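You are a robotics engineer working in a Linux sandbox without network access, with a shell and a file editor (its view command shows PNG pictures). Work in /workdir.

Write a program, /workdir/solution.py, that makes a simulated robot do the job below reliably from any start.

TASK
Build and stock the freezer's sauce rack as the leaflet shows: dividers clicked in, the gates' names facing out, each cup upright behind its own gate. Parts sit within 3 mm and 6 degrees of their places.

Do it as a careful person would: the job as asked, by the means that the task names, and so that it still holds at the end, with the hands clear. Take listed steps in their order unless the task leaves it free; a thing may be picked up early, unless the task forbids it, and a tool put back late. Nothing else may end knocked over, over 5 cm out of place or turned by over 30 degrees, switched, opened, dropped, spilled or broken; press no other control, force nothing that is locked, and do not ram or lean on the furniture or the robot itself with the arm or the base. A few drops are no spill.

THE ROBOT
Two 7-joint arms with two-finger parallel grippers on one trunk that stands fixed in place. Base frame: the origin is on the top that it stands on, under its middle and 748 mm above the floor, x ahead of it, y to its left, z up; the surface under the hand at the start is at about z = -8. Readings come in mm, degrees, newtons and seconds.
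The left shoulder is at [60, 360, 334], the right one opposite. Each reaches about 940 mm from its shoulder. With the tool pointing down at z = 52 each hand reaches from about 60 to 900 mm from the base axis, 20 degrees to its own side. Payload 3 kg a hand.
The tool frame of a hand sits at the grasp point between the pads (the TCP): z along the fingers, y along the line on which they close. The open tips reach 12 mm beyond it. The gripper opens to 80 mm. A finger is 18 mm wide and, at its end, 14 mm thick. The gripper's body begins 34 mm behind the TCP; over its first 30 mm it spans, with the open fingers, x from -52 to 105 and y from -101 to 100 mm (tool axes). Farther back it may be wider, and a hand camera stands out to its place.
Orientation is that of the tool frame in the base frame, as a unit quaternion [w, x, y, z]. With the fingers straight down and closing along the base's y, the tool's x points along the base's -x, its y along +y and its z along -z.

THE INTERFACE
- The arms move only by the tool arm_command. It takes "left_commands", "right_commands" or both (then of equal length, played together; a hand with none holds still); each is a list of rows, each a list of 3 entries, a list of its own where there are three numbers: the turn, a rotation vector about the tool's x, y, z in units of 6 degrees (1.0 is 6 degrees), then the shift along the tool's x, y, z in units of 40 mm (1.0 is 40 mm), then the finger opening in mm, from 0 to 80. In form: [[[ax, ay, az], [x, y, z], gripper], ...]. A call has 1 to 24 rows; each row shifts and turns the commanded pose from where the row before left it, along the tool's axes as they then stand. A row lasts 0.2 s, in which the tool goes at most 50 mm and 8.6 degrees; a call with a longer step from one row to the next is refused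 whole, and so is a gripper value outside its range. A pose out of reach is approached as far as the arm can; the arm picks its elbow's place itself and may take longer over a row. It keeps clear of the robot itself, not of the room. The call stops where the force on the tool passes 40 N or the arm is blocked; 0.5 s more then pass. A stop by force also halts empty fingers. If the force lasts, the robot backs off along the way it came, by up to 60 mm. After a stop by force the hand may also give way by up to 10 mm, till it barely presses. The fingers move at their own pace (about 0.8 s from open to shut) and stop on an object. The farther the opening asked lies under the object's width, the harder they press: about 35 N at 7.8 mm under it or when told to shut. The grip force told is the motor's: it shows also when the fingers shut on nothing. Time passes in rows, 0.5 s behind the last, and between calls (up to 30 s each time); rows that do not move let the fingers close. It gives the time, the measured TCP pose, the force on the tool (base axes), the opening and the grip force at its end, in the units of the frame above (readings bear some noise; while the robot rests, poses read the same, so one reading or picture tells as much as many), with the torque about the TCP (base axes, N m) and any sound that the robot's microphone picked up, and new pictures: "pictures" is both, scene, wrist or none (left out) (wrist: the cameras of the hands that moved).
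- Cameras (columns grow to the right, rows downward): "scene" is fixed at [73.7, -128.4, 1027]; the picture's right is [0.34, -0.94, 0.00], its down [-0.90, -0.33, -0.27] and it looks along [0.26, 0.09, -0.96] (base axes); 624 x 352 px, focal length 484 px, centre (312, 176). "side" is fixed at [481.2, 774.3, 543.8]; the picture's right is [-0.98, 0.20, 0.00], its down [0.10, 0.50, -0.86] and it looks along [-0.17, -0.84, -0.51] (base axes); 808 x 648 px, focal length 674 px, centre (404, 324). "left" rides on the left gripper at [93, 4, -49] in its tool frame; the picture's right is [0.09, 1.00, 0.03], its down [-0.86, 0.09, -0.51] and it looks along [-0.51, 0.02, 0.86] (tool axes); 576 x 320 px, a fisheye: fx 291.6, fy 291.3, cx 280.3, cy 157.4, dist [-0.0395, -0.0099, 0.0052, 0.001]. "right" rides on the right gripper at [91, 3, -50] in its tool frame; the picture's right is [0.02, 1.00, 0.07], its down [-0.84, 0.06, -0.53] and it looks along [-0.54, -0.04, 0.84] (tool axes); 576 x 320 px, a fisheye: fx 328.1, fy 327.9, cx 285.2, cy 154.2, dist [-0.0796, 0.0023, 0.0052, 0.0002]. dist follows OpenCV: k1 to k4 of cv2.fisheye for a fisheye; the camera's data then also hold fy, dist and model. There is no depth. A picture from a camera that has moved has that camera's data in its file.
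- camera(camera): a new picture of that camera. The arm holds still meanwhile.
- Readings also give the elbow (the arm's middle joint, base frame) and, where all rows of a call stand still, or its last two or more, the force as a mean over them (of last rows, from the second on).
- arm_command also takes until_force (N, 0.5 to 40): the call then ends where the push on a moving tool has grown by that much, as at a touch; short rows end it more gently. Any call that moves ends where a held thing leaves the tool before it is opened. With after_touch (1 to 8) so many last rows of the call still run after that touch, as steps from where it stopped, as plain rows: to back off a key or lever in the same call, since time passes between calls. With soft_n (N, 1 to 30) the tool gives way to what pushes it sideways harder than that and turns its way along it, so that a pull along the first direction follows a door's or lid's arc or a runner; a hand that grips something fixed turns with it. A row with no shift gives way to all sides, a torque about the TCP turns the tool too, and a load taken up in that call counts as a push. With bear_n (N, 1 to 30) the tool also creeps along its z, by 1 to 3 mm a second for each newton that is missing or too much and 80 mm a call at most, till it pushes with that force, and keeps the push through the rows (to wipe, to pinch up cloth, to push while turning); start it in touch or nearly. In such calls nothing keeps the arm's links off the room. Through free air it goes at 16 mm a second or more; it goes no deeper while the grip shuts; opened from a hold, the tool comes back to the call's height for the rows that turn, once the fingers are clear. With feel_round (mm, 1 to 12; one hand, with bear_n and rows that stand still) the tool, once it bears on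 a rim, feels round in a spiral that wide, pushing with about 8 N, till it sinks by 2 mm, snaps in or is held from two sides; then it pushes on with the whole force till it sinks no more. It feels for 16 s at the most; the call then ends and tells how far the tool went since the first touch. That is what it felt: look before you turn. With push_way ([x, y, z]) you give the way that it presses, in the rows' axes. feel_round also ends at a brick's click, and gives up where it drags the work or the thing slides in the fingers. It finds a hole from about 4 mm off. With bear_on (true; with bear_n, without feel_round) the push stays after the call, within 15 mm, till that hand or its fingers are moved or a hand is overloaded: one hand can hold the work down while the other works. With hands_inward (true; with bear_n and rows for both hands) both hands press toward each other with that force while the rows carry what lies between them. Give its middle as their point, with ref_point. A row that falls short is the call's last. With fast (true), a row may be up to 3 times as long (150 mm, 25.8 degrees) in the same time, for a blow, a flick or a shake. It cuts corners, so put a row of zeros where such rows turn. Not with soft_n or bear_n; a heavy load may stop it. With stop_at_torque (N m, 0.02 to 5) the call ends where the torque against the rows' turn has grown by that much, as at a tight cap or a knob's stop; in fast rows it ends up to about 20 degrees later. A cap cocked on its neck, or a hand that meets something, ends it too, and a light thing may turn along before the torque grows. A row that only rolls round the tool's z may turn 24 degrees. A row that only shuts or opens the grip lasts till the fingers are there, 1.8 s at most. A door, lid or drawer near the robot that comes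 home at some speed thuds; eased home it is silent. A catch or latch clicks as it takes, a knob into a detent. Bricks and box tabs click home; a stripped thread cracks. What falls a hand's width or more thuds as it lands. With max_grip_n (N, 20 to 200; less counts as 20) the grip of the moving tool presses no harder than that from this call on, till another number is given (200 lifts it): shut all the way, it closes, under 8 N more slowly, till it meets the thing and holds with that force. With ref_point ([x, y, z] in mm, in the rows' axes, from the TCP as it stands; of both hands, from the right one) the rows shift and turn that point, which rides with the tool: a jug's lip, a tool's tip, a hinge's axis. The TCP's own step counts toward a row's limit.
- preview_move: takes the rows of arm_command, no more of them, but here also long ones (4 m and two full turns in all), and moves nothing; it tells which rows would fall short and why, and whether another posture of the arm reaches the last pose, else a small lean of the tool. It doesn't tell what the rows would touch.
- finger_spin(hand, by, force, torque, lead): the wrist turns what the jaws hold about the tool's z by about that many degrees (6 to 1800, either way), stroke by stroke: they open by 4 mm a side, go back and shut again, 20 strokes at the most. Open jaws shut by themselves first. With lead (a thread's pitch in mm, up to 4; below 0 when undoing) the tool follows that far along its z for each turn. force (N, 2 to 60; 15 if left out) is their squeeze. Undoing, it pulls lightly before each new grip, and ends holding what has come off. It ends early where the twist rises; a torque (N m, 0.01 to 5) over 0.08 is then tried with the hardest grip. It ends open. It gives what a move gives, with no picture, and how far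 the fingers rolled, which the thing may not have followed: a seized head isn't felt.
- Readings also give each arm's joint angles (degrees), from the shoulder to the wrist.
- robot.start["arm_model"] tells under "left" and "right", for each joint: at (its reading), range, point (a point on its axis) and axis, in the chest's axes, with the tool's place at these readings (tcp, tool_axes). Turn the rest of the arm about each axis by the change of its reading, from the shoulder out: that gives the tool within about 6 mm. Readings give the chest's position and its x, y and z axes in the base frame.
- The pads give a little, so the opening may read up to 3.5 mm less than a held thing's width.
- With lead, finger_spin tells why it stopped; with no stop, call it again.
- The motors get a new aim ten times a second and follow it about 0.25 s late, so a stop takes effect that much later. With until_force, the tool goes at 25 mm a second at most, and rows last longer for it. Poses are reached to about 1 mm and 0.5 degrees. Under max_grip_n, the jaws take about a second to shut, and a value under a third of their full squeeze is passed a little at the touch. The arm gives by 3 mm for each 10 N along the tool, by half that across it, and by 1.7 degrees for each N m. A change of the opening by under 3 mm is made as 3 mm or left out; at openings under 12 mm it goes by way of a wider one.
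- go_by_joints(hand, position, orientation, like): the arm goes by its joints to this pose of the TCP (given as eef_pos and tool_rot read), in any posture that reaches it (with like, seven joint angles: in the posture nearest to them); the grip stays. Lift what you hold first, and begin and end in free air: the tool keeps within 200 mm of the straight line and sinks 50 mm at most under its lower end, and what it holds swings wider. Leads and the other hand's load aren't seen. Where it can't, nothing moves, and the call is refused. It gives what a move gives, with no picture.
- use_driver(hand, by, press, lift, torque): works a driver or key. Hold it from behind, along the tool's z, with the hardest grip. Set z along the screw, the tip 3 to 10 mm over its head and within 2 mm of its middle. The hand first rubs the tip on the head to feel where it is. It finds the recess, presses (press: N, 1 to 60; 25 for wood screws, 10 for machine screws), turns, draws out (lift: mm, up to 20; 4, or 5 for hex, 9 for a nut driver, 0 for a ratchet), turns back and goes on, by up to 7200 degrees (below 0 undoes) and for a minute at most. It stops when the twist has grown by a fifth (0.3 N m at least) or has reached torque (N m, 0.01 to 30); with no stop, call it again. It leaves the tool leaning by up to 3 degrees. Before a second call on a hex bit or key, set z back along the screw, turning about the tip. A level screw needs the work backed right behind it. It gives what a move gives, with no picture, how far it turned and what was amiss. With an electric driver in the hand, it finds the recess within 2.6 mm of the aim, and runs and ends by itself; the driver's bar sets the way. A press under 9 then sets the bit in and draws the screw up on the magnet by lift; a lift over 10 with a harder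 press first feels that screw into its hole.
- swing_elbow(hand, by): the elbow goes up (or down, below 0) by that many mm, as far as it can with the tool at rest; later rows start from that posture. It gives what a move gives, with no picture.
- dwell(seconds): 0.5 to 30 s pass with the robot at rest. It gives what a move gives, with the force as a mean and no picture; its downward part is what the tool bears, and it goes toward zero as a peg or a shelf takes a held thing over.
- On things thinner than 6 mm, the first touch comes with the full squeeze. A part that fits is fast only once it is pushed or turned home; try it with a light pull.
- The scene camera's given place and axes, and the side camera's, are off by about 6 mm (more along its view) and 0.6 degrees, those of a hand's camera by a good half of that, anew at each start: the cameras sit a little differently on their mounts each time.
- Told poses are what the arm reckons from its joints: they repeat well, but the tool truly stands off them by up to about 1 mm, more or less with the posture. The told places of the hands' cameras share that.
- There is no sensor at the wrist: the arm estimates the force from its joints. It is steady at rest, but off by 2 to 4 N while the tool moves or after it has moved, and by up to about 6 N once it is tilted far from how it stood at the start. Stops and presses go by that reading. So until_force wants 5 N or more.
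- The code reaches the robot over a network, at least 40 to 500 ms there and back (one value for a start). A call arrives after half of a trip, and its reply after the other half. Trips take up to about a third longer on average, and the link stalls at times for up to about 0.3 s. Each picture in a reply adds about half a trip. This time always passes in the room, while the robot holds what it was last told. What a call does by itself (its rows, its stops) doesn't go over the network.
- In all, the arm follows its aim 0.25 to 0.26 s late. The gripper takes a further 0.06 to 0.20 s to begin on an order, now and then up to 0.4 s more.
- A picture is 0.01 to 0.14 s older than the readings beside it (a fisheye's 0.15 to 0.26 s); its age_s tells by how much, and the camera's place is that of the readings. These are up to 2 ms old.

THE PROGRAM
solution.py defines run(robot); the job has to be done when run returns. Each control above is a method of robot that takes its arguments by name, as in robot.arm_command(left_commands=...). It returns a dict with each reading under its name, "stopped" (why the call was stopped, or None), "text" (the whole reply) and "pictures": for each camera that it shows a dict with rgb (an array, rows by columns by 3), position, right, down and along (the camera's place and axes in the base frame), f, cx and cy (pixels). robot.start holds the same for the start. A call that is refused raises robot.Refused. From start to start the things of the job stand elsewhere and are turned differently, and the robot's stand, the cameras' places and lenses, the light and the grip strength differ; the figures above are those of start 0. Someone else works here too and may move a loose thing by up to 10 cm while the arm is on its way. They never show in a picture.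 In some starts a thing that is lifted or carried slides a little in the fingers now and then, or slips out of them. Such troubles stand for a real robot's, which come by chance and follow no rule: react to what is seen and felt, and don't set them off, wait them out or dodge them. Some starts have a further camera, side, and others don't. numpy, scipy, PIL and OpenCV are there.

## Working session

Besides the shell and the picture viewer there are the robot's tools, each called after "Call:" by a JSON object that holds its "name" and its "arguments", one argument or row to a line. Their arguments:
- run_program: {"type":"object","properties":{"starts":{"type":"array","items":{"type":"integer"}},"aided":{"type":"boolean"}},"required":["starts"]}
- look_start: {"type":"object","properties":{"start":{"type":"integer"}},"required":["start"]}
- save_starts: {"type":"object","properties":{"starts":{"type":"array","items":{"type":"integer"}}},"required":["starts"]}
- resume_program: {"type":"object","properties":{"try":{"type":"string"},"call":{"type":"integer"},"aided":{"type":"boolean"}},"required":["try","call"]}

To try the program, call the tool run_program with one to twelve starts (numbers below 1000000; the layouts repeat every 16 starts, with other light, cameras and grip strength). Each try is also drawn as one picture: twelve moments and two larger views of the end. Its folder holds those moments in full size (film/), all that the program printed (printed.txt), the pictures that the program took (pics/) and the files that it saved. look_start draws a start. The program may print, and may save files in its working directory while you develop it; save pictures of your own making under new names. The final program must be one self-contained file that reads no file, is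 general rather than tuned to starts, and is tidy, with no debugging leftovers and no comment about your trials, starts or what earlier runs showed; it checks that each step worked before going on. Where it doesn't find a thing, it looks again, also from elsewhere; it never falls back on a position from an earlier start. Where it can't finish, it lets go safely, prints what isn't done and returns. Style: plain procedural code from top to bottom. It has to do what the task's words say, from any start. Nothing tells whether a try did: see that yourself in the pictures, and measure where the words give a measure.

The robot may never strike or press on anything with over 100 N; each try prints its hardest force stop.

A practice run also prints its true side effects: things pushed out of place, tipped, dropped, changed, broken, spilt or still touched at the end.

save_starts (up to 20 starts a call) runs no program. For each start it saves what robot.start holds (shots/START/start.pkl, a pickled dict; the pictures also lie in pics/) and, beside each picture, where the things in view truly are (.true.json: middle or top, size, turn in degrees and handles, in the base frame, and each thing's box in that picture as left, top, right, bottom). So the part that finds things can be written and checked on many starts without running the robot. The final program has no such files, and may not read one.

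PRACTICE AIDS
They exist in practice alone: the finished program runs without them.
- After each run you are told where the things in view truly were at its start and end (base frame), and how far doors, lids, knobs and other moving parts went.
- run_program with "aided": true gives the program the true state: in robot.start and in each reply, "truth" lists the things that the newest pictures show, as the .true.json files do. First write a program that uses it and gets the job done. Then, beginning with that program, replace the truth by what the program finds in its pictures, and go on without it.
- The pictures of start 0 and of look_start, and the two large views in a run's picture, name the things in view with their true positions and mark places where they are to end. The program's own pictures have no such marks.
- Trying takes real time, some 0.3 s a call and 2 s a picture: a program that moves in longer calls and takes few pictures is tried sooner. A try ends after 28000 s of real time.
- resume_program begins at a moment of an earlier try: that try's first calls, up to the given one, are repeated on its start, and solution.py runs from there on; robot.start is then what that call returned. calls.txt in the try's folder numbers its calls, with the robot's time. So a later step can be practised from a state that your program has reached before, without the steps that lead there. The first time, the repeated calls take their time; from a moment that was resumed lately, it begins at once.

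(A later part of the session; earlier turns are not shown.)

```bash
cd /workdir && cat src/p3_plate.py src/p3b_leaflet.py src/dev.py t31.py
```

```text
# ---------------------------------------------------------------- the plate and the cameras' mounts

def dark_bars(view, grid, step):
    """Middle, yaw and length of each slot-like dark mark that the view shows on a level grid."""
    grey = colours_at(view, grid).mean(-1)
    ground = cv2.medianBlur(grey.astype(np.uint8), int(8 / step) * 2 + 1)
    dark = (grey < 0.6 * ground) & in_picture(view, project(view, grid))
    count, labels, stats, _ = cv2.connectedComponentsWithStats(dark.astype(np.uint8))
    bars = []
    for label in range(1, count):
        left, top, columns, rows, area = stats[label]
        if 40 < area * step ** 2 < 220:
            box = np.s_[top:top + rows, left:left + columns]
            points = grid[box][labels[box] == label]
            spreads, directions = np.linalg.eigh(np.cov(points[:, :2].T))
            width, length = np.sqrt(12 * np.abs(spreads))
            if 22 < length < 36 and width < 7:
                bars.append([*points.mean(0), yaw_of(directions[:, 1]), length])
    return np.array(bars).reshape(-1, 5)


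def match_slots(bars, slots, yaw, within):
    """Index pairs of slots and of the bars that lie on them."""
    gaps = norm(slots[:, None, :2] - bars[:, :2])
    fits = (gaps < within) & (np.abs(wrap(SLOT_YAWS[:, None] + yaw - bars[:, 3], 180)) < 12)
    return np.nonzero(fits)


def spot_plate(view):
    """Origin, yaw and scale of the slot pattern in a view, or None."""
    bars = dark_bars(view, level_grid(np.array([350.0, 0, 8]), 300, 500, 1), 1)
    model, seen = SLOTS[:, :2] @ [1, 1j], bars[:, :2] @ [1, 1j]
    most, best = 14, None
    for bar in bars:
        for slot, flip in np.ndindex(len(SLOTS), 2):
            yaw, scale = bar[3] - SLOT_YAWS[slot] + 180 * flip, 1.0
            origin = bar[:3] - turn(2, yaw) @ SLOTS[slot]
            for within in (12, 6, 3):
                slots, marks = match_slots(bars, origin + scale * SLOTS @ turn(2, yaw).T, yaw, within)
                if len(slots) < 5:
                    break
                factor, shift = np.polyfit(model[slots], seen[marks], 1)
                origin, yaw, scale = np.array([shift.real, shift.imag, bar[2]]), np.angle(factor, True), abs(factor)
            if len(slots) > most:
                most, best = len(slots), (origin, yaw, scale)
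    return best


def find_plate(robot):
    for x, y in ((330, 40), (330, -40), (330, 250), (330, -250), (450, 40), (230, -40)):
        for view in look(robot, HANDS, np.array([x, y, 0.0]), 420, 0, 10):
            found = spot_plate(view)
            if found:
                state["origin"], state["yaw"], state["scale"] = found
                return
    raise Unfinished("the plate wasn't found")


def slot_sightings(view):
    """The slots that a view shows whole, and their pixels."""
    bars = dark_bars(view, level_grid(on_plate(90, 0), 150, 150, 0.4), 0.4)
    if len(bars):
        bars = bars[np.abs(bars[:, 4] - np.median(bars[:, 4])) < 1.5]
    slots, marks = match_slots(bars, np.array([on_plate(*slot) for slot in SLOTS]), state["yaw"], 22)
    return slots, project(view, bars[marks, :3])


def fit_plate_and_mounts(views):
    """Adjusts the plate's pose and scale and the cameras' mounts till all views agree on the slots."""
    sightings = [(view, *slot_sightings(view)) for view in views]
    sightings = [sighting for sighting in sightings if len(sighting[1]) >= 8]
    if min(sum(view["camera"] == hand for view, _, _ in sightings) for hand in HANDS) < 4:
        return False

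    def misfit(values):
        slots = values[:3] + values[4] * SLOTS @ turn(2, values[3]).T
        errors = values[5:].reshape(-1, 6)
        parts = [errors[:2] / [4, 4, 6, 0.4, 0.4, 0.4], errors[2:] / [0.3, 0.3, 0.3, 0.06, 0.06, 0.06]]
        for (view, seen, pixels), sway in zip(sightings, errors[2:]):
            mounted = remount(view, errors[HANDS.index(view["camera"])] + sway)
            parts.append((project(mounted, slots[seen]) - pixels) / 0.25)
        return np.concatenate([part.ravel() for part in parts])

    guess = np.r_[state["origin"], state["yaw"], state["scale"], np.zeros(12 + 6 * len(sightings))]
    guess = least_squares(misfit, guess, x_scale="jac").x
    fit = least_squares(misfit, guess, x_scale="jac", loss="soft_l1", f_scale=2)
    if np.median(np.abs(fit.fun)) > 1.5:
        return False
    state["origin"], state["yaw"], state["scale"] = fit.x[:3], fit.x[3], fit.x[4]
    state["mount"].update(left=fit.x[5:11], right=fit.x[11:17])
    return True


def calibrate(robot):
    views = []
    for aside in (0, 20):
        for hand in HANDS:
            middle = on_plate(90, 0)
            outward = yaw_of(middle - state["shoulder"][hand])
            for distance, yaw, slant in ((400, -45, 10), (220, -50, 30), (230, 0, 45), (200, 40, 0),
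                                         (220, 130, 30), (330, 130, 10)):
                views += look(robot, [hand], middle, distance, outward - SIDE[hand] * (yaw + aside), slant)
        if fit_plate_and_mounts(views):
            state["clutter_z"] = on_plate(0, 0, PANEL["stop"][1])[2] + 8
            return
    raise Unfinished("the plate's slots couldn't be measured")


def follow_plate(robot, hands):
    """Looks whether the plate has shifted, and takes its new pose if so."""
    for view in look(robot, hands, on_plate(90, 0), 300, state["yaw"], 0):
        slots, pixels = slot_sightings(view)
        if len(slots) >= 4:
            model, seen = SLOTS[slots, :2] @ [1, 1j], unproject(view, pixels, state["origin"][2])[:, :2] @ [1, 1j]
            yaw = np.angle(np.vdot(model - model.mean(), seen))
            origins = seen - state["scale"] * np.exp(1j * yaw) * model
            moved = np.abs(seen - np.array([on_plate(*SLOTS[slot]) for slot in slots]) @ [1, 1j, 0])
            dbg("follow", len(slots), origins.std(), moved.mean(), origins.mean(), np.degrees(yaw), state["origin"], state["yaw"])
            if origins.std() < 0.7 and moved.mean() > 0.8:
                state["origin"][:2], state["yaw"] = (origins.mean().real, origins.mean().imag), np.degrees(yaw)
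                for seat in filter(lambda seat: seat["part"], state["seats"]):
                    seat["part"]["position"], seat["part"]["axes"] = seat_pose(seat)
# ---------------------------------------------------------------- the leaflet

def leaning(grid, foot, yaw, tilt):
    """A level grid laid on a leaning plane: its rows go up the plane, its columns from left to right."""
    return foot + grid[:, ::-1] @ (turn(2, yaw) @ turn(1, -tilt)).T


def board_grid(distance, yaw, tilt, step):
    return leaning(level_grid(np.array([70, 0, 0]), 70, 400, step), distance * heading(yaw), yaw, tilt)


def board_mismatch(plane, views, step):
    """Is lowest where the views show the same print on the plane."""
    grid = board_grid(*plane, step)
    prints = []
    for view in views:
        grey = np.log(colours_at(view, grid).mean(-1) + 20)
        detail = cv2.GaussianBlur(grey, None, 0.8) - cv2.GaussianBlur(grey, None, 3)
        prints.append(detail.ravel() / norm(detail.ravel()))
    return -np.mean(np.corrcoef(prints)[np.triu_indices(len(views), 1)])


def spot_leaflet(views):
    """The leaflet's foot, yaw, tilt and width; or None."""
    planes = [(distance, yaw, 60) for distance in range(420, 640, 8) for yaw in np.arange(-30, 30.1, 2.5)]
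    plane = min(planes, key=lambda plane: board_mismatch(plane, views, 5))
    fit = minimize(board_mismatch, plane, (views, 2), method="Nelder-Mead",
                   options={"initial_simplex": plane + np.vstack([np.zeros(3), np.diag([4, 1, 2])]), "xatol": 0.1})
    if fit.fun > -0.25:
        return None
    blues = np.array([np.log(colours_at(view, board_grid(*fit.x, 1))[..., 2] + 20) for view in views])
    steps = np.median(blues[..., 6:] - blues[..., :-6], axis=1).mean(0)
    left, right = np.indices((len(steps), len(steps)))
    edges = np.maximum(steps[left], 0) * np.maximum(-steps[right], 0) * (np.abs(right - left - 425) < 55)
    left, right = np.add(np.unravel_index(edges.argmax(), edges.shape), 3)
    distance, yaw, tilt = fit.x
    return turn(2, yaw) @ [distance, 400 - (left + right) / 2, 0], yaw, tilt, right - left


def find_leaflet(robot):
    for aside in (0, 120, -120):
        views = []
        for hand, y, yaw in (("left", 140, -5), ("left", 20, -10), ("right", -110, 10)):
            views += look(robot, [hand], np.array([520.0, y + aside, 60]), 430, yaw, 22)
        found = len(views) > 1 and spot_leaflet(views)
        if found:
            state["leaflet"] = found
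            return
    raise Unfinished("the leaflet wasn't found")


def read_lanes(picture):
    """Sauce and number of cups of each lane, from the discs in the leaflet's plan; or None."""
    balanced = (picture / np.percentile(picture, 75, axis=(0, 1))).astype(np.float32)
    hue, saturation, _ = np.moveaxis(cv2.cvtColor(balanced, cv2.COLOR_RGB2HSV), -1, 0)
    lanes = []
    for sauce, (least, most) in zip(SAUCES, ((-35, 28), (28, 72), (72, 170))):
        coloured = cv2.medianBlur(np.uint8((saturation > 0.3) & (wrap(hue) > least) & (wrap(hue) < most)), 3)
        # What reaches the picture's border is the table.
        coloured = cv2.floodFill(np.pad(coloured, 1, constant_values=1), None, (0, 0), 0)[1]
        depth = cv2.distanceTransform(coloured, cv2.DIST_L2, 5)
        discs = cv2.connectedComponentsWithStats(np.uint8(depth > max(6, 0.75 * depth.max())))[3][1:]
        if not len(discs) or np.ptp(discs[:, 0]) > 6:
            return None
        lanes.append((*discs.min(0), sauce, 1 + round(np.ptp(discs[:, 1]) / 27)))
    columns, rows, sauces, counts = zip(*sorted(lanes))
    regular = abs(np.diff(columns, 2)[0]) < 6 and np.ptp(rows) < 8 and max(counts) <= len(CUPS_U)
    return list(zip(sauces, counts)) if regular else None


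def read_leaflet(robot):
    """Reads the lanes from the plan in the leaflet's lower right corner, till two views agree."""
    readings = []
    for aside in (0, 10):
        find_leaflet(robot)
        foot, yaw, tilt, width = state["leaflet"]
        plan = leaning(level_grid(np.array([55, -width / 3, 0]), 85, width / 6, 1), foot, yaw, tilt)
        for turned, distance in ((0, 280), (20, 280), (-20, 260), (0, 220)):
            for view in look(robot, HANDS, plan.mean((0, 1)), distance, yaw + turned + aside, 32):
                lanes = read_lanes(colours_at(view, plan))
                if lanes and lanes in readings:
                    return lanes
                readings.append(lanes)
    raise Unfinished("the leaflet couldn't be read")

# ---- development recorder
import pickle as _pk, time as _tm, sys as _sys, traceback as _tb, builtins as _bi
_LOG = open('log.txt', 'w')
def dbg(*a):
    _bi.print(*a, file=_LOG); _LOG.flush()
def print(*a):
    _bi.print(*a); dbg('PRINT', *a)
np.set_printoptions(suppress=True, linewidth=200, precision=2)
_DROP = {}
class _Spy:
    def __init__(s, robot):
        s.r = robot; s.start = robot.start; s.Refused = robot.Refused; s.n = 0; s.rec = []; s.snaps = {}; s.done = set(); s.rng = np.random.default_rng(sum(int(p['rgb'].sum()) for p in robot.start['pictures'].values()))
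    def __getattr__(s, name):
        def call(**kw):
            f = _sys._getframe(1); st = []
            while f and f.f_code.co_name != 'run':
                st.append(f.f_code.co_name); f = f.f_back
            where = '<'.join(x for x in st if x not in ('move', 'go_to_posture', 'travel', 'do_job', 'take_view', '<genexpr>', '<listcomp>', 'fill_seats'))
            if _DROP and name == 'go_by_joints' and is_holding(kw['hand']) and 'seat_held_part' in where and id(state['held']['part']) not in s.done:
                s.done.add(id(state['held']['part'])); hd = kw['hand']
                if s.rng.random() < _DROP.get(state['held']['part']['kind'], 0):
                    fr = float(np.clip(s.rng.uniform(-0.15, 1.1), 0, 1)); q = joint_angles(hd) + fr * (np.array(kw['like']) - joint_angles(hd))
                    p_, a_ = link_frames(hd, q)[4]; x, y, z, w = Rotation.from_matrix(a_).as_quat().tolist()
                    s.r.go_by_joints(hand=hd, position=p_.tolist(), orientation=[w, x, y, z], like=q.tolist())
                    for g in (min(80., opening(hd) + 9), 0.):
                        r = s.r.arm_command(**{hd + '_commands': [[[0, 0, 0], [0, 0, 0], g]]})
                    s.n += 3; dbg(s.n, 'PRACTICE DROP', name_of(state['held']['part']), round(fr, 2), p_, r.get('heard'))
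                    return r
            s.snaps[s.n] = _pk.dumps({k: v for k, v in state.items() if k != 'reading'})
            try:
                r = getattr(s.r, name)(**kw)
            except s.Refused as e:
                dbg(s.n, 'REFUSED', name, where, np.round(kw.get('like', 0)), e); raise
            s.n += 1
            h = kw.get('hand') or ('left' if 'left_commands' in kw else 'right')
            ex = [l[:160] for l in r['text'].split('\n') if not l.startswith(('left_', 'right_', 'chest', 't:', 'taken', 'head pan', 'stops so far')) and 'joints allow' not in l]
            if name == 'camera':
                p = dict(r['pictures'][kw['camera']])
                s.rec.append(dict(n=s.n, where=where, camera=kw['camera'], pic=p, truth=r.get('truth'), reading={k: v for k, v in state['reading'].items() if k not in ('pictures', 'truth')}))
                dbg(s.n, 'camera', kw['camera'], where)
            elif name == 'preview_move':
                dbg(s.n, 'preview', where, ex)
            elif name != 'dwell':
                dbg(s.n, r['t'], name[:3], h[0], where, r[h + '_eef_pos'], 'F', r[h + '_ft_force'], 'o', r[h + '_opening'], r[h + '_grasp_force'], 'q', np.round(r[h + '_joint angles']).astype(int).tolist(), ex or '')
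            elif ex: dbg(s.n, 'dwell', ex)
            return r
        return call
_run = run
def run(robot):
    spy = _Spy(robot); t0 = _tm.time(); c0 = _tm.process_time()
    try:
        _run(spy)
    except Exception:
        dbg(_tb.format_exc()); raise
    finally:
        dbg('real', _tm.time() - t0, 'cpu', _tm.process_time() - c0, {k: state.get(k) for k in ('origin', 'yaw', 'scale', 'mount', 'leaflet')})
        _pk.dump(dict(rec=spy.rec, snaps=spy.snaps, state={k: v for k, v in state.items() if k != 'reading'}), open('rec.pkl', 'wb'))
from ds import *
from chk import offsets
from multiprocessing import Pool
def rack_shift(views):
    sh=level_grid(np.zeros(3),2.4,2.4,.2).reshape(-1,3);tot=0
    for s in state['seats']:
        if s['kind']!='cup':
            p,a=seat_pose(s);tot=tot+sharpness([among_others(v,dict(s['part'],colour='x')if 0 else s['part']) for v in views] if MASK else views,s['kind'],p+sh,np.array([a]*len(sh)))
    return sh[tot.argmax()]
MASK=0
def one(run):
    V=load(run);S=pickle.load(open(f'runs/{run}/rec.pkl','rb'))['snaps']
    T=list({(t['name'],tuple(t['centre'])):t for r in V[-4:] for t in r['truth']}.values());E,M,f=offsets(T)
    chk=[v for v in V if 'check_seats' in v['where'] and 'find_again' not in v['where']][-4:]
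    mc=[v for v in V if 'measure_cup<set_down<seat_held' in v['where']]
    fin=dict(state);st=pickle.loads(S[chk[0]['n']-3]);rows=[];R=turn(2,state['yaw']);top=[chk[0],chk[3]];cs=rack_shift(chk)@R;ts=rack_shift(top)@R
    for i,(seat,e,t) in enumerate(zip(st['seats'],E,M)):
        if seat['kind']!='cup':continue
        state.update(st);sp=seat_pose(seat)[0];m=(seat['part']['position']-sp)@R
        vs=[v for v in mc if norm((v['reading'][v['camera']+'_eef_pos']-sp)[:2])<8][-2:];ms=rack_shift(vs)@R
        state.update(fin);sp=seat_pose(seat)[0];p=fin['seats'][i]['part']
        c=(sharpen(chk,dict(p,position=sp))['position']-sp)@R;c2=(sharpen(top,dict(p,position=sp))['position']-sp)@R
        rows.append([e.real,e.imag,*m[:2],*(m-ms)[:2],*c[:2],*(c-cs)[:2],*(c2-ts)[:2]])
    return rows
with Pool(2) as p: A=np.vstack(p.map(one,runs('017*')+runs('021_start4[45679]')))
for n,k in(('measured',2),('rel',4),('check',6),('check rel',8),('top rel',10)):
    d=A[:,:2]-A[:,k:k+2];print(n,d.mean(0).round(2).tolist(),d.std(0).round(2).tolist(),np.sort(norm(d))[-4:])
```

```bash
cd /workdir && cat src/p4_find.py
```

```text
# ---------------------------------------------------------------- finding parts by their outlines

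# How strongly a pixel has a colour: the least of these weighted sums of its log red, green and blue.
TINTS = {"red": [(1, -1, 0)], "yellow": [(1.8, 0, -1.4), (-0.4, 2.2, -1.4)], "green": [(-1.5, 1.5, 0)],
         "black": [(-0.8, 0, 0), (0, -0.8, 0)], "white": [(-0.6, 0, 1.5)],
         "cream": [(0, 2.2, -0.8)], "olive": [(-1.4, 1.8, -0.8)]}
TUB_COLOUR = {"red": "red", "yellow": "cream", "green": "olive"}


def outline(shape, count):
    """Points and tangents, count on each of the outline's four sides, and half the thickness at each."""
    part = (np.arange(4 * count) + 0.5) / count
    if shape == "label":
        ring = turn(1, 90 * part)
        return LABEL_RADIUS * ring[..., 0], -ring[..., 2], np.zeros(len(part))
    if shape == "tub":
        right = [(16, -CUP_HEIGHT), (tub_radius(38), -38), (tub_radius(12), -12), (20, -LID_HEIGHT)]
    else:
        length, height = PANEL[shape]
        half, bevel = length / 2, BEVEL * (shape == "divider")
        right = [(half - 2, 0), (half, 3), (half, height - bevel), (half - bevel - 2, height)]
    corners = np.array([(x, y, 0) for x, y in right] + [(-x, y, 0) for x, y in right[::-1]])
    side = part.astype(int)
    spans = corners[2 * side] - corners[2 * side - 1]
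    points = corners[2 * side - 1] + spans * (part - side)[:, None]
    half_thickness = np.where(side == 0, FOOT, WALL) / 2
    if shape == "tub":
        bulge = np.sqrt(np.abs(tub_radius(-points[:, 1]) ** 2 - points[:, 0] ** 2))
        points[:, 2], half_thickness = bulge * (side == 2), bulge * (side == 0)
    return points, spans / norm(spans)[:, None], half_thickness


def silhouette(shape, sight, axes, count):
    """For many poses, the outline's points from the origin, and the outward directions, as seen from a point."""
    points, tangents, half_thickness = outline(shape, count)
    if shape == "tub":
        x, _, z = np.einsum("ni,nij->jn", sight, axes)
        axes = axes @ turn(1, np.degrees(np.arctan2(x, z)))
    elif shape in PANEL:
        bare_tab = over_tab(shape, points[:, 0]) & (points[:, 1] == 0) & (axes[:, 2, 1:2] < 1 - 1e-9)
        points, half_thickness = points - bare_tab[..., None] * [0, TAB, 0], np.where(bare_tab, WALL / 2, half_thickness)
    points = state["scale"] * points
    camera = np.einsum("ni,nij->nj", sight, axes)[:, None]
    outward = np.cross(tangents, camera - points) * (np.sign(camera[..., 2:]) if shape in PANEL else 1)
    outward /= norm(outward)[..., None] + 1e-9
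    edge = points + outward * np.abs(outward[..., 2:]) * half_thickness[..., None]
    return np.array([edge, outward]) @ np.swapaxes(axes, 1, 2)


def outline_steps(view, image, shape, positions, axes, reach, count):
    """For many poses, by how much an image is higher just inside the outline than just outside; and where it shows."""
    edge, outward = silhouette(shape, view["position"] - positions, axes, count)
    edge = positions[:, None] + edge
    pixels = [project(view, edge + way * outward).astype(np.float32) for way in (-reach, reach)]
    inner, outer = [cv2.remap(image, side, None, cv2.INTER_LINEAR) for side in pixels]
    distance = norm(edge - view["position"]) - 3
    return inner - outer, in_picture(view, pixels[0], distance) & in_picture(view, pixels[1], distance)


def tint(view, shape, colour):
    """How strongly each pixel has the colour; for a gate, with its lettering filled in."""
    if (shape, colour) not in view["tints"]:
        image = (np.log(view["rgb"] + 12) @ np.float32(TINTS[colour]).T).min(-1)
        if shape == "gate":
            image = cv2.morphologyEx(image, cv2.MORPH_CLOSE, np.ones((7, 7)))
        view["tints"][shape, colour] = image
    return view["tints"][shape, colour]


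def aspects(kind, colour, sight, axes):
    """The shapes and colours that a part shows, each with the indices of the poses in which it does."""
    if kind != "cup":
        return [(kind, colour, np.arange(len(axes)))]
    lid_shows = (sight * axes[..., 1]).sum(-1) > 0.4 * norm(sight)
    return [("label", colour, np.flatnonzero(lid_shows)), ("tub", TUB_COLOUR[colour], np.flatnonzero(~lid_shows))]


def likeness(views, kind, colour, positions, axes, reach=2.0, count=5, contrast=0.35):
    """How well poses fit the views, up to 1. What no view shows of an outline counts as 0.25."""
    total, seen = np.zeros((2, len(positions), 4))
    for view in views:
        for shape, shade, poses in aspects(kind, colour, view["position"] - positions, axes):
            for first in range(0, len(poses), 4000):
                some, image = poses[first:first + 4000], tint(view, shape, shade)
                steps, shown = outline_steps(view, image, shape, positions[some], axes[some], reach, count)
                total[some] += (np.tanh(steps / contrast) * shown).reshape(-1, 4, count).mean(-1)
                seen[some] += shown.reshape(-1, 4, count).mean(-1)
    missing = np.maximum(0, np.clip(len(views), 1, 2) - seen)
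    sides = (total + 0.25 * missing) / (seen + missing)
    if kind == "divider":
        return sides @ [0.15, 0.15, 0.35, 0.15] + 0.2 * sides[:, ::2].min(-1)
    return 0.7 * sides.mean(-1) + 0.3 * sides.min(-1)


def sharpness(views, kind, positions, axes):
    """How exactly poses lie on the views' edges."""
    total = np.zeros(len(positions))
    for view in views:
        steps, shown = outline_steps(view, view["rgb"], kind, positions, axes, 0.7, 18)
        pieces = norm((steps * shown[..., None]).reshape(len(positions), 12, -1, 3).mean(-2))
        total = total + np.sqrt(pieces + 10).mean(-1)
    return total


def climb(score, positions, axes, shift, spin, rounds=10):
    """Improves poses by ever smaller random shifts and spins in their own axes; gives them with their scores."""
    random = np.random.default_rng(0)
    rows = np.arange(len(positions))
    for size in np.geomspace(1, 0.1, rounds):
        steps = size * random.normal(size=(len(positions), 60, 6))
        steps[:, 0] = 0
        shifted = positions[:, None] + (steps[..., :3] * shift) @ np.swapaxes(axes, 1, 2)
        spins = Rotation.from_rotvec((steps[..., 3:] * spin).reshape(-1, 3), degrees=True).as_matrix()
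        spun = axes[:, None] @ spins.reshape(len(positions), -1, 3, 3)
        scores = score(shifted.reshape(-1, 3), spun.reshape(-1, 3, 3)).reshape(len(positions), -1)
        best = scores.argmax(1)
        positions, axes = shifted[rows, best], spun[rows, best]
    return positions, axes, scores.max(1)


def best_apart(positions, scores, gap, most):
    """Indices of the best scores, no two of them nearer together than gap."""
    chosen, left = [], np.argsort(-scores)
    while len(left) and len(chosen) < most:
        chosen.append(left[0])
        left = left[norm(positions[left] - positions[left[0]]) > gap]
    return chosen


def spot_standing(views, kind, colour, spots):
    """The parts of a kind and colour that stand near any of these spots, the clearest first."""
    positions = spots + state["scale"] * CUP_HEIGHT * UP
    if kind != "cup":
        positions[:, 2] = state["origin"][2]
    axes = upright(np.random.default_rng(0).uniform(-90, 90, len(spots)))
    rough = best_apart(positions, likeness(views, kind, colour, positions, axes, 4, 3), 15, 60)
    positions, axes = positions[rough], axes[rough]
    shift, spin = ((5, 0, 5), 0) if kind == "cup" else ((PANEL[kind][0] / 7, 0, 4), (0, 5, 0))
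    for _ in range(2):
        positions, axes, scores = climb(lambda *poses: likeness(views, kind, colour, *poses),
                                        positions, axes, shift, spin, 6)
    return [dict(kind=kind, colour=colour, position=positions[index], axes=axes[index], score=scores[index])
            for index in best_apart(positions, scores, 35, 9)]


def floor_z(points):
    """The height of the table or board under points."""
    raised = np.any([on_board(points, board) for board in state["boards"]], axis=0)
    return table_z() + raised * state["scale"] * PLATE_THICKNESS


def unrest(kind, positions, axes):
    """A penalty for poses that sink into what is under them, and a small one for those that don't lie flat on it."""
    if kind == "cup":
        rims = np.array([(CUP_RADIUS, 0, 0), (21, -CUP_HEIGHT, 0)])
        points, lowest = (rims @ turn(1, np.arange(0, 360, 30))).reshape(-1, 3), 24
    else:
        length, height = PANEL[kind]
        points = np.array([(x * length, y, z * thickness) for x, z in product((-0.45, 0.45), (-0.5, 0.5))
                           for y, thickness in ((2, FOOT), (height, WALL))])
        lowest = (FOOT + WALL) / 4
    points = positions[:, None] + state["scale"] * points @ np.swapaxes(axes, 1, 2)
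    floor = floor_z(points)
    sunk, raised = (floor - points[..., 2]).max(1), points[..., 2].mean(1) - floor.max(1) - lowest
    return 0.02 * np.clip(sunk, 0, 15) + 0.012 * np.clip(np.abs(raised), 0, 6)


def fit_freely(views, part, positions, axes):
    """The part in the best pose that is reached from these; each good pose is also tried turned end over end."""
    kind, colour = part["kind"], part["colour"]
    size = 3 if kind == "divider" else 1
    middle = body_points(dict(part, position=0, axes=np.eye(3))).mean(0)
    for most, reach, turns in ((60, 3.5, (0,)), (12, 2.5, (0, 90, 180, 270)), (16, 2, (0,)), (4, 2, (0, 0, 180, 180))):
        centres = np.repeat((positions + axes @ middle)[:most], len(turns), axis=0)
        axes = (axes[:most, None] @ turn(2, turns)).reshape(-1, 3, 3)
        positions, axes, scores = climb(
            lambda *poses: likeness(views, kind, colour, *poses, reach, 7) - unrest(kind, *poses),
            centres - axes @ middle, axes, reach * np.array([size, 1, 1]), reach * np.array([4, 3 / size, 3 / size]), 8)
        positions, axes = positions[np.argsort(-scores)], axes[np.argsort(-scores)]
    return dict(part, position=positions[0], axes=axes[0], score=scores.max())


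def spot_anyhow(views, part, middle, half):
    """The part in the pose round a point that fits best, however it lies."""
    kind, colour = part["kind"], part["colour"]
    random = np.random.default_rng(0)
    spots = table_spots(middle, half, half / 170)
    spots[:, 2] += (20 if kind == "cup" else 3) + 50 * random.uniform(0, 1, len(spots)) ** 3
    glow = np.zeros(len(spots))
    for view in views:
        image = tint(view, "tub", TUB_COLOUR[colour]) if kind == "cup" else tint(view, kind, colour)
        image = np.maximum(image - cv2.blur(image, (150, 150)), 0) * (view["clear"] > 0)
        columns, rows = np.clip(project(view, spots).astype(int), 0, np.array(image.shape[::-1]) - 1).T
        glow += np.sqrt(cv2.GaussianBlur(image, None, 5)[rows, columns])
    centres = np.repeat(spots[np.argsort(-glow)[:6000]], 40, axis=0)
    yaw, tilt, spin = random.uniform(0, 1, (3, len(centres)))
    axes = turn(2, 360 * yaw) @ turn(0, 90 * tilt ** (1 if kind == "cup" else 2)) @ turn(2, 360 * spin)
    positions = centres - axes @ body_points(dict(part, position=0, axes=np.eye(3))).mean(0)
    best = best_apart(positions, likeness(views, kind, colour, positions, axes, 4, 3), 6, 60)
    return fit_freely(views, part, np.vstack([part["position"], positions[best]]), np.vstack([[part["axes"]], axes[best]]))


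def sharpen(views, part):
    """The standing part with its pose fitted closely to the edges in these views."""
    kind, pose = part["kind"], (part["position"][None], part["axes"][None])
    if kind == "cup":
        positions, axes, _ = climb(lambda *poses: likeness(views, kind, part["colour"], *poses, 2, 12, 1),
                                   *pose, (1.5, 0, 1.5), 0, 20)
    else:
        positions, axes, _ = climb(lambda *poses: sharpness(views, kind, *poses),
                                   *pose, (1.5, 0.5, 0.7), (0, 75 / PANEL[kind][0], 0), 12)
    return dict(part, position=positions[0], axes=axes[0])


def name_evidence(views, gate):
    """Above 0 where the views show print on the gate's face toward its z, or none on the other; else below."""
    evidence = 0
    for view in views:
        sight = view["position"] - gate["position"]
        facing = sight @ gate["axes"][:, 2] / norm(sight)
        face = level_grid(np.array([0, 17, np.sign(facing) * WALL / 2]), 21, 9, 0.5)
        face = gate["position"] + state["scale"] * face @ gate["axes"].T
        if abs(facing) > 0.22 and in_picture(view, project(view, face)).all():
            grey = np.log(colours_at(view, face).mean(-1) + 12)
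            strokes = cv2.GaussianBlur(grey, None, 2, sigmaY=0.8) - cv2.GaussianBlur(grey, None, 2, sigmaY=8)
            evidence += facing * np.log(strokes.std() / 0.045)
    return evidence


def face_by_name(robot, views, gate):
    """Turns the gate's axes so that z comes out of the face with the name."""
    outward = yaw_of(gate["axes"][:, 2] * np.sign(gate["axes"][0, 2]))
    for turned in (0, 180, 30, -30):
        if abs(name_evidence(views, gate)) > 0.6:
            break
        views = views + look(robot, HANDS, gate["position"] + 15 * UP, 190, outward + turned, 35)
    if name_evidence(views, gate) < 0:
        gate["axes"] = gate["axes"] @ turn(1, 180)


def table_spots(middle, half, step):
    """Spots on the table and the boards round a point that are clear of the leaflet and the arms' feet."""
    spots = level_grid(np.r_[middle[:2], 0], half, half, step).reshape(-1, 3)
    spots[:, 2] = floor_z(spots)
    return spots[(gap_to_leaflet(spots) > 0) & (gap_to_feet(spots) > 0)]


def survey(robot, wanted, aside):
    """The likeliest parts, as many of each (kind, colour) as wanted, from views over the whole table."""
    found = {sort: [] for sort in wanted}
    for hand in HANDS:
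        views = []
        for x, y, yaw, slant in ((260, 280, 0, 0), (440, 280, 0, 25), (380, 330, 60, 25), (380, 260, -60, 20)):
            views += look(robot, [hand], np.array([x, SIDE[hand] * (y + aside), 0.0]), 420,
                          SIDE[hand] * (yaw + aside / 4), slant)
        spots = table_spots((370, SIDE[hand] * 310), 310, 2.5)
        for kind, colour in wanted:
            found[kind, colour] += spot_standing(views, kind, colour, spots[::2] if kind == "cup" else spots)
    return [part for sort, count in wanted.items() for part in clearest(found[sort])[:count]]


def clearest(parts):
    return sorted(parts, key=lambda part: -part["score"])


def look_round(robot, middle, wall_yaw):
    """Close views of things that stand like a wall along this yaw: from both sides and from above."""
    across = wrap(wall_yaw + 90, 180)
    hands = ["left" if middle[1] > 0 else "right"]
    return (look(robot, hands, middle, 230, across, 32) + look(robot, hands, middle, 260, wrap(across, 90), 0)
            + look(robot, HANDS, middle, 230, across + 180, 25))


def measure_dividers(robot, rough):
    """The row of dividers in their holder that the first of the rough ones belongs to."""
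    best = rough[0]
    near = [part["position"] for part in rough if norm(part["position"] - best["position"]) < 150]
    views = look_round(robot, np.mean(near, 0) + 20 * UP, yaw_of(best["axes"][:, 0]))
    best = sharpen(views, best)
    row = state["scale"] * DIVIDER_PITCH * np.arange(-3, 4)[:, None]
    scores = likeness(views, "divider", "white", best["position"] + row * best["axes"][:, 2], np.array([best["axes"]] * 7))
    first = np.convolve(scores, np.ones(4), "valid").argmax()
    if scores[first:first + 4].min() < 0.25:
        return []
    row = row[first:first + 4]
    fits = [sharpen(views, dict(best, position=best["position"] + offset * best["axes"][:, 2])) for offset in row]
    axes = Rotation.from_matrix([fit["axes"] for fit in fits]).mean().as_matrix()
    origin = np.median([fit["position"] for fit in fits] - row * axes[:, 2], axis=0)
    return [dict(best, position=origin + offset * axes[:, 2], axes=axes) for offset in row]


def measure_short_parts(robot, rough, wanted):
    """The gates and back stops in their holder."""
    places = np.array([part["position"] for part in rough])
    middle = places[np.argsort(norm(places - np.median(places, 0)))[:-1]]
    middle = (middle.min(0) + middle.max(0)) / 2
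    views = look_round(robot, middle + 20 * UP, yaw_of(clearest(rough)[0]["axes"][:, 0]))
    parts = [sharpen(views, part) for (kind, colour), count in wanted.items() if kind in ("gate", "stop")
             for part in spot_standing(views, kind, colour, table_spots(middle, 150, 1.5))[:count] if part["score"] > 0.6]
    for part in parts:
        if part["kind"] == "gate":
            face_by_name(robot, views, part)
    return parts


def find_parts(robot):
    wanted = Counter((seat["kind"], seat["colour"]) for seat in state["seats"])
    for aside in (0, 90, -90):
        rough = survey(robot, wanted, aside)
        short = measure_short_parts(robot, [part for part in rough if FAMILY[part["kind"]] == "short"], wanted)
        long = measure_dividers(robot, [part for part in rough if part["kind"] == "divider"])
        state["parts"] = short + long + [part for part in rough if part["kind"] == "cup" and part["score"] > 0.5]
        if len(state["parts"]) == len(state["seats"]):
            state["boards"] = [(on_plate(np.mean(DIVIDER_SLOTS_U), 0), state["yaw"], PLATE_SIZE)]
            for parts, size in ((short, SHORT_HOLDER_SIZE), (long, LONG_HOLDER_SIZE)):
                middle = np.mean([part["position"] for part in parts], 0)
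                state["boards"].append((middle, yaw_of(clearest(parts)[0]["axes"][:, 0]), size))
            return
    raise Unfinished("not all parts were found")


def among_others(view, part):
    """The view with the other parts marked as in the way; those of the same colour also where they are behind."""
    clear = view["clear"].copy()
    for other in state["parts"]:
        points, covered = body_points(other), np.zeros(clear.shape, np.uint8)
        cv2.fillConvexPoly(covered, cv2.convexHull(project(view, points).round().astype(np.int32)), other is not part)
        rows, columns = np.nonzero(covered)
        nearest = cKDTree(project(view, points)).query(np.column_stack([columns, rows]), 4)[1]
        distances = norm(points - view["position"])[nearest].min(1) * (other["colour"] != part["colour"])
        clear[rows, columns] = np.minimum(clear[rows, columns], distances)
    return dict(view, clear=clear)


def spot_lost(views, part, guess, middle, half):
    """The best fit for the part round a point, standing or not, that isn't one of the other parts."""
    views = [among_others(view, part) for view in views]
    seen = spot_anyhow(views, guess, middle, half)
    standing = spot_standing(views, part["kind"], part["colour"], table_spots(middle, half, half / 100))
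    for fit in standing:
        # Less is enough to show that the part still stands where it stood.
        fit["score"] += 0.1 * (stands(part["axes"]) and norm(fit["position"] - part["position"]) < 4)
    if clearest(standing)[0]["score"] > seen["score"] - (0.12 if part["kind"] == "divider" else 0.04):
        return sharpen(views, clearest(standing)[0])
    return dict(seen, axes=upright(0)) if part["kind"] == "cup" and stands(seen["axes"]) else seen


def look_from_three_sides(robot, middle, distance):
    outward = yaw_of(middle - state["shoulder"]["left" if middle[1] > 0 else "right"])
    views = []
    for yaw, slant in ((0, 0), (-65, 25), (65, 25), (-120, 35), (120, 35), (180, 35), (-90, 45), (90, 45)):
        if len(views) < 3:
            views += look(robot, HANDS, middle, distance, outward + yaw, slant)
    return views


def find_again(robot, part, near):
    """Looks for a part that isn't where it was: round a point, then ever farther off."""
    farther = level_grid(np.array([340.0, 0, 0]), 90, 360, 180).reshape(-1, 3)
    for middle in (near, *sorted(farther, key=lambda spot: norm(spot - near))):
        seen = part
        for distance, half, least in ((330, 160, 0.45), (210, 45, 0.55)):
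            middle = np.r_[middle[:2], table_z() + 15]
            views = look_from_three_sides(robot, middle, distance)
            seen = len(views) > 1 and len(table_spots(middle, half, 5)) and spot_lost(views, part, seen, middle, half)
            dbg("SEEN", seen and (name_of(seen), seen["kind"], seen["position"], seen["axes"][:, 1], seen["score"]))
            if not seen or seen["score"] < least:
                break
            middle = body_points(seen).mean(0)
        else:
            part.update(seen)
            if part["kind"] == "gate":
                face_by_name(robot, views, part)
            return
    raise Unfinished(f"a {name_of(part)} was lost")
```

```bash
cd /workdir && cat src/p5_grips.py chk.py ed.py
```

```text
# ---------------------------------------------------------------- grips and ways to carry
#
# A hold is the tool's pose on a part as that part lay or stood when it was last seen.

def hand_boxes(grip):
    """Boxes (in tool axes, on the side of +y) that cover the tapering finger, the body and what is mounted on it."""
    return np.array([[(-FINGER_WIDTH / 2, grip / 2, -34), (FINGER_WIDTH / 2, grip / 2 + thickness, end)]
                     for thickness, end in ((14, FINGER_TIP), (17, -7), (20, -12), (23, -16), (26, -21))]
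                    + [[(-24, 0, -120), (24, 102, -34)], [(-52, 0, -120), (112, 24, -42)]])


def hand_points(pose, grip):
    boxes = hand_boxes(grip)
    points = (boxes[:, :1] + np.indices((6, 6, 6)).reshape(3, -1).T / 5 * np.diff(boxes, axis=1)).reshape(-1, 3)
    return pose[0] + np.vstack([points, points * [1, -1, 1]]) @ pose[1].T


def hand_gap(pose, grip, points):
    """The least distance from points to the hand."""
    local = ((points - pose[0]) @ pose[1])[:, None]
    local[..., 1] = np.abs(local[..., 1])
    boxes = hand_boxes(grip)
    return norm(np.maximum(0, np.maximum(boxes[:, 0] - local, local - boxes[:, 1]))).min(initial=100)


def between_fingers(part, hold):
    """Where those of the part's points that the fingers close on lie along their way."""
    x, y, z = ((body_points(part) - hold[0]) @ hold[1]).T
    return y[(np.abs(x) < FINGER_WIDTH / 2) & (z < FINGER_TIP + 6 * (not stands(part["axes"])))]


def grip_width(part, hold):
    between = between_fingers(part, hold)
    return np.ptp(between) if len(between) else 0


def obstacles(part, middle, within):
    """Points of the other parts and of the boards round a place."""
    points = np.vstack([board_points()] + [body_points(other) for other in state["parts"] if other is not part])
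    return points[norm(points - middle) < within]


def roomy_opening(part, hold):
    """The widest opening with which the fingers still keep clear of other things."""
    points = obstacles(part, hold[0], 90)
    openings = np.clip(grip_width(part, hold) + np.arange(8, 21, 2), LEAST_OPENING, 80)
    return max(openings, key=lambda grip: min(hand_gap(hold, grip, points), 6) + grip / 30)


def top_holds(part, depth, spins, leans):
    """Holds on a standing part, with the fingers' lowest edge that far below its top."""
    top = np.r_[part["position"][:2], body_points(part)[:, 2].max()]
    holds = []
    for spin in spins:
        for lean in leans:
            axes = tool_down(yaw_of(part["axes"][:, 0]) + spin, lean)
            holds.append(tips_at(top - depth * UP, axes))
    return holds


def tips_at(point, axes):
    """The tool's pose with the pads' ends round a point and their lowest edge level with it."""
    reach = np.abs(axes[2]) @ [FINGER_WIDTH / 2, 0, FINGER_TIP]
    return point + reach * UP - axes[:, 2] * [1, 1, 0] * FINGER_TIP / 2, axes


def seating_holds(part):
    """Holds that leave the fingers room in the rack."""
    if part["kind"] == "cup":
        return top_holds(part, CUP_DEPTH, SYMMETRY["cup"], (0, -10, 10))
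    return top_holds(part, PANEL_DEPTH, (0, 180), (0, -10, -20, 8))


def fetching_holds(part):
    """Holds for a part that stands too close to an arm's foot or to the leaflet."""
    if part["kind"] == "cup":
        return top_holds(part, 16, SYMMETRY["cup"], (0, 18, -25, -35, -45, -52))
    return (top_holds(part, 16, (0, 180), (0, -15, -30))
            + top_holds(part, 9, () if part["kind"] == "divider" else (90, 270), (0, -15, -30)))


def pinch_lines(part):
    """Pairs of a point in a part's own frame and of a direction in the base frame along which it can be pinched."""
    x, y, z = part["axes"].T
    if part["kind"] == "cup":
        across = np.cross(y, heading(np.arange(0, 180, 30)) if abs(y[2]) > 0.8 else [UP])
        return [((0, -depth, 0), line / norm(line)) for depth in (5, 17, 28) for line in across] + [((0, -20, 0), y)]
    height = PANEL[part["kind"]][1]
    if part["kind"] == "divider":
        return ([((along, (height - TAB * over_tab("divider", along)) / 2, 0), y) for along in (-67, -35, 0, 35, 67)]
                + [((along, height / 2, 0), z) for along in (-70, 0, 70)])
    return ([((0, up, 0), x) for up in (4, 9, 15, 21, height - 5)] + [((0, (height - TAB) / 2, 0), y)]
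            + [((along, height / 2, 0), z) for along in (-14, 0, 14)])


def fallen_holds(part):
    """Holds on a part that doesn't stand, with the fingers closing as nearly level as they may."""
    holds = []
    for (point, line), higher in product(pinch_lines(part), (-6, 9) if part["kind"] == "cup" else (0,)):
        point = part["position"] + state["scale"] * part["axes"] @ point + higher * UP
        slope = np.degrees(np.arcsin(np.clip(line[2], -1, 1)))
        rolls = np.unique([slope - np.clip(slope, -slack, slack) for slack in (9, 24)])
        for roll, way, lean in product(rolls[np.abs(rolls) < 35], (1, -1), (0, 12, 20, -15, -30, -45)):
            holds.append(tips_at(point, turn(2, yaw_of(line) - 90 * way) @ turn(0, way * roll) @ tool_down(0, lean)))
    return holds


def rough_holds(part):
    """Holds from straight above at any heading: across the part's middle, or on what sticks up highest."""
    points = body_points(part)
    holds = []
    for point, yaw in product((points.mean(0), points[points[:, 2].argmax()] - 6 * UP), range(0, 360, 12)):
        hold = tips_at(point, tool_down(yaw))
        between = between_fingers(part, hold)
        if len(between) and point[2] >= points[:, 2].mean() - 0.1:
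            holds.append((hold[0] + hold[1][:, 1] * (between.min() + between.max()) / 2, hold[1]))
    return holds


def carried(pose, start, end):
    """Where a pose gets to that rides on a frame (position, axes) from start to end."""
    rotation = end[1] @ start[1].T
    return end[0] + rotation @ (pose[0] - start[0]), rotation @ pose[1]


def reach_options(hands, part, hold, pose):
    """Options to have the tool, with this hold on the part, at a pose; none where the hand has no room there."""
    grip, points = grip_width(part, hold) + 6, obstacles(part, pose[0], 150)
    gaps = np.array([hand_gap(pose, grip, points - lower * UP) for lower in (0, 5)])
    slant = np.degrees(np.arccos(min(1, -pose[1][2, 2])))
    if gaps.min() < 0.3 or slant > 55 or grip > 78 or hand_points(pose, 0)[:, 2].min() < table_z() - 4:
        return []
    hanging = -((body_points(part) - hold[0]) @ hold[1] @ pose[1][2]).min()
    above = (np.r_[pose[0][:2], state["clutter_z"] + hanging + (8 if part["kind"] == "cup" else 16)], pose[1])
    return [(slant + 0.5 * (np.maximum(0, 8 - gaps) ** 2).sum(), hand, above, pose) for hand in hands]


def placing_ways(hand, part, hold, goal):
    """Ways to stand the held part at a goal; none while a loose part is in the way."""
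    covered = body_points(dict(part, position=goal[0], axes=goal[1]))[:, None, :2]
    if any(other is not part and norm(covered - body_points(other)[:, :2]).min() < 4 for other in loose_parts()):
        return []
    poses = [carried(hold, pose_of(part), (goal[0], turn(2, spin) @ goal[1])) for spin in SYMMETRY[part["kind"]]]
    return ranked_ways([option for pose in poses for option in reach_options([hand], part, hold, pose)])


def seating_ways(hand, part, hold, seat):
    return placing_ways(hand, part, hold, seat_pose(seat))


def room_round(points, things):
    """How far sets of points on the table stay from things, from the leaflet, the arms' feet and the table's sides."""
    return np.minimum.reduce([cKDTree(things[:, :2]).query(points[..., :2])[0], gap_to_leaflet(points) / 2,
                              gap_to_feet(points) / 2, 470 - np.abs(points[..., 1])]).min(-1)


def empty_places(part, axes):
    """The room and the pose for a few places where the part, with these axes, has the table to itself."""
    body = body_points(dict(part, position=0, axes=axes))
    spots = table_spots((360, 0), 450, 25)
    spots = spots[(np.abs(spots[:, 0] - 360) < 110) & (spots[:, 2] == table_z()) & (gap_to_leaflet(spots) > 70)]
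    room = room_round(spots[:, None] + body[::3], obstacles(part, 0, np.inf))
    return [(room[index], (spots[index] - body[:, 2].min() * UP, axes))
            for index in best_apart(spots, room, 90, 5) if room[index] > 8]


def standing_ways(hand, part, hold, seat):
    """Ways to stand the held part where one like it has been easy to take; a cup also on the empty table."""
    goals = [goal for kind, goal in state["handy_places"] if FAMILY[kind] == FAMILY[seat["kind"]]]
    if seat["kind"] == "cup":
        goals += [goal for _, goal in empty_places(part, upright(0))]
    if stands(part["axes"]) and not state["held"] and any(norm(goal[0] - part["position"]) < 5 for goal in goals):
        return []
    return next(filter(None, (placing_ways(hand, part, hold, goal) for goal in goals)), [])


def passing_ways(hand, part, hold, seat):
    """Costs and holds with which the other hand can take the held part over and then seat it."""
    seated = dict(part, position=seat_pose(seat)[0], axes=seat_pose(seat)[1])
    depths = (CUP_DEPTH,) if part["kind"] == "cup" else (19, 13)
    giver = hand_points(hold, grip_width(part, hold) + 8)
    ways = []
    for lean, depth in product((0, -10, 8), depths):
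        for pose in top_holds(seated, depth, range(0, 360, 45 if part["kind"] == "cup" else 180), (lean,)):
            second = carried(pose, pose_of(seated), pose_of(part))
            gap = hand_gap(second, grip_width(seated, pose) + PASSING_ROOM, giver)
            if gap > 3:
                ways.append((abs(lean) - 3 * depth - 5 * min(gap, 10), second))
    ways.sort(key=lambda way: way[0])
    return next(([way] for way in ways[:6] if seating_ways(OTHER[hand], part, way[1], seat)), [])


def laying_ways(hand, part, hold):
    """Ways to lay the held part on the empty table, aslant so that it won't stay on an edge."""
    options = []
    for yaw in range(0, 360, 30):
        slanted = tool_down(yaw, -15 * (part["kind"] != "divider")) @ turn(0, 15 * (grip_width(part, hold) < 20))
        for room, goal in empty_places(part, slanted @ hold[1].T @ part["axes"]):
            options += [(cost - 3 * room, *rest)
                        for cost, *rest in reach_options([hand], part, hold, carried(hold, pose_of(part), goal))]
    return ranked_ways(options)


def has_failed(hold):
    """Whether the fingers have missed twice in about this pose."""
    return sum(norm(hold[0] - miss[0]) < 7 and abs(hold[1][:, 1] @ miss[1][:, 1]) > 0.97 for miss in state["misses"]) > 1


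def picking_ways(part, holds, onward_ways, seat):
    """Ways to take the part, best first; with onward_ways, only in holds for which that gives a way."""
    picks = ranked_ways([option for hold in holds for option in reach_options(HANDS, part, hold, hold)
                         if not has_failed(hold)])
    if not onward_ways:
        return picks
    ways = []
    for hand in HANDS:
        for cost, _, high, low, joints in [way for way in picks if way[1] == hand][:6 if stands(part["axes"]) else 40]:
            onward = onward_ways(hand, part, low, seat)
            if onward:
                ways.append((cost + onward[0][0], hand, high, low, joints))
    return sorted(ways, key=lambda way: way[0])


def sliding_ways(part):
    """Ways to set the shut fingertips on a lying part, and the shift that then takes it to where there is most room."""
    points = body_points(part)
    things = obstacles(part, 0, np.inf)
    shifts = 30 * heading(np.arange(0, 360, 15))
    rooms = sum(np.sqrt(np.maximum(0, room_round(points + share * shifts[:, None], things))) for share in (0.3, 0.6, 1))
    options = []
    for yaw, lean in product(range(0, 360, 30), (0, 15, -20, -40)):
        position, axes = tips_at(points.mean(0), tool_down(yaw, lean))
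        if hand_gap((position, axes), 0, things) > 2:
            above = (np.r_[position[:2], state["clutter_z"] + 35], axes)
            options += [(abs(lean), hand, above, (position, axes)) for hand in HANDS]
    return ranked_ways(options), shifts[rooms.argmax()]


def meeting_ways(hand, hold, second):
    """Ways to hold a part out in the air so that the other hand reaches its own hold on it, best first."""
    toward = hold[1][:, 2] - second[1][:, 2]
    frame = (hold[0], Rotation.align_vectors([toward, UP], [(1, 0, 0), UP], [np.inf, 1])[0].as_matrix())
    options = []
    for height, yaw, pitch, roll in product((170, 250), (-35, 0, 35), (-20, 0, 20), range(0, 360, 30)):
        meeting = (np.array([330.0, 0, height]), turn(2, yaw - 90 * SIDE[hand]) @ turn(1, pitch) @ turn(0, roll))
        giving, taking = carried(hold, frame, meeting), carried(second, frame, meeting)
        for cost, *_ in ranked_ways([(0, OTHER[hand], backed_off(taking), taking)])[:1]:
            options.append((cost + height / 4, hand, giving, backed_off(giving)))
    return ranked_ways(options)


def backed_off(pose):
    return pose[0] - 120 * pose[1][:, 2], pose[1]
# offsets of the parts from their seats, from recorded truth
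from ds import *
import sys
def offsets(T):
    seats=plan_seats([('red',3),('yellow',1),('green',2)])
    g={t['name'][0]:t['centre'] for t in T if t['name'].endswith('gate')}
    z=lambda p:p[0]+1j*p[1]
    f=(z(g['r'])-z(g['g']))/126j;o=z(g['y'])
    for _ in range(2):
        M=[min((t for t in T if t['name'].startswith(s['colour']) and t['name'].endswith(s['kind'])),key=lambda t:abs(z(t['centre'])-o-f*(s['u']+1j*s['v']))) for s in seats]
        f,o=np.polyfit([s['u']+1j*s['v'] for s in seats[:10]],[z(t['centre']) for t in M[:10]],1)
    E=[((z(t['centre'])-o)/f-(s['u']+1j*s['v']))*abs(f) for s,t in zip(seats,M)]
    return E,M,f
if __name__=='__main__':
  A=[]
  for run in runs(sys.argv[1]):
    R=pickle.load(open(f'runs/{run}/rec.pkl','rb'))['rec'][-4:]
    T=list({(t['name'],tuple(t['centre'])):t for r in R for t in r['truth']}.values())
    E,M,f=offsets(T);A.append(E)
    print(run,'panels %.1f'%max(map(abs,E[:10])),'cups',' '.join('%.1f,%.1f'%(e.real,e.imag) for e in E[10:]),'max %.1f'%max(map(abs,E[10:])),'tilt',max(t['tilt'] for t in M))
  print(np.mean(A,0).round(1))
def sub(f, a, b, n=1):
    p = '/workdir/src/' + f; s = open(p).read()
    assert s.count(a) >= 1 and (n == 0 or s.count(a) == n), (f, s.count(a), a[:60])
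    open(p, 'w').write(s.replace(a, b))
def func(f, name, new):
    import re
    p = '/workdir/src/' + f; s = open(p).read()
    m = re.search(r'^def %s\(.*?(?=\n\n\n|\Z)' % name, s, re.S | re.M); assert m, name
    new = new.strip('\n')
    open(p, 'w').write(s[:m.start()] + new + s[m.end():] if new else s[:m.start()] + s[m.end() + 3:])
```

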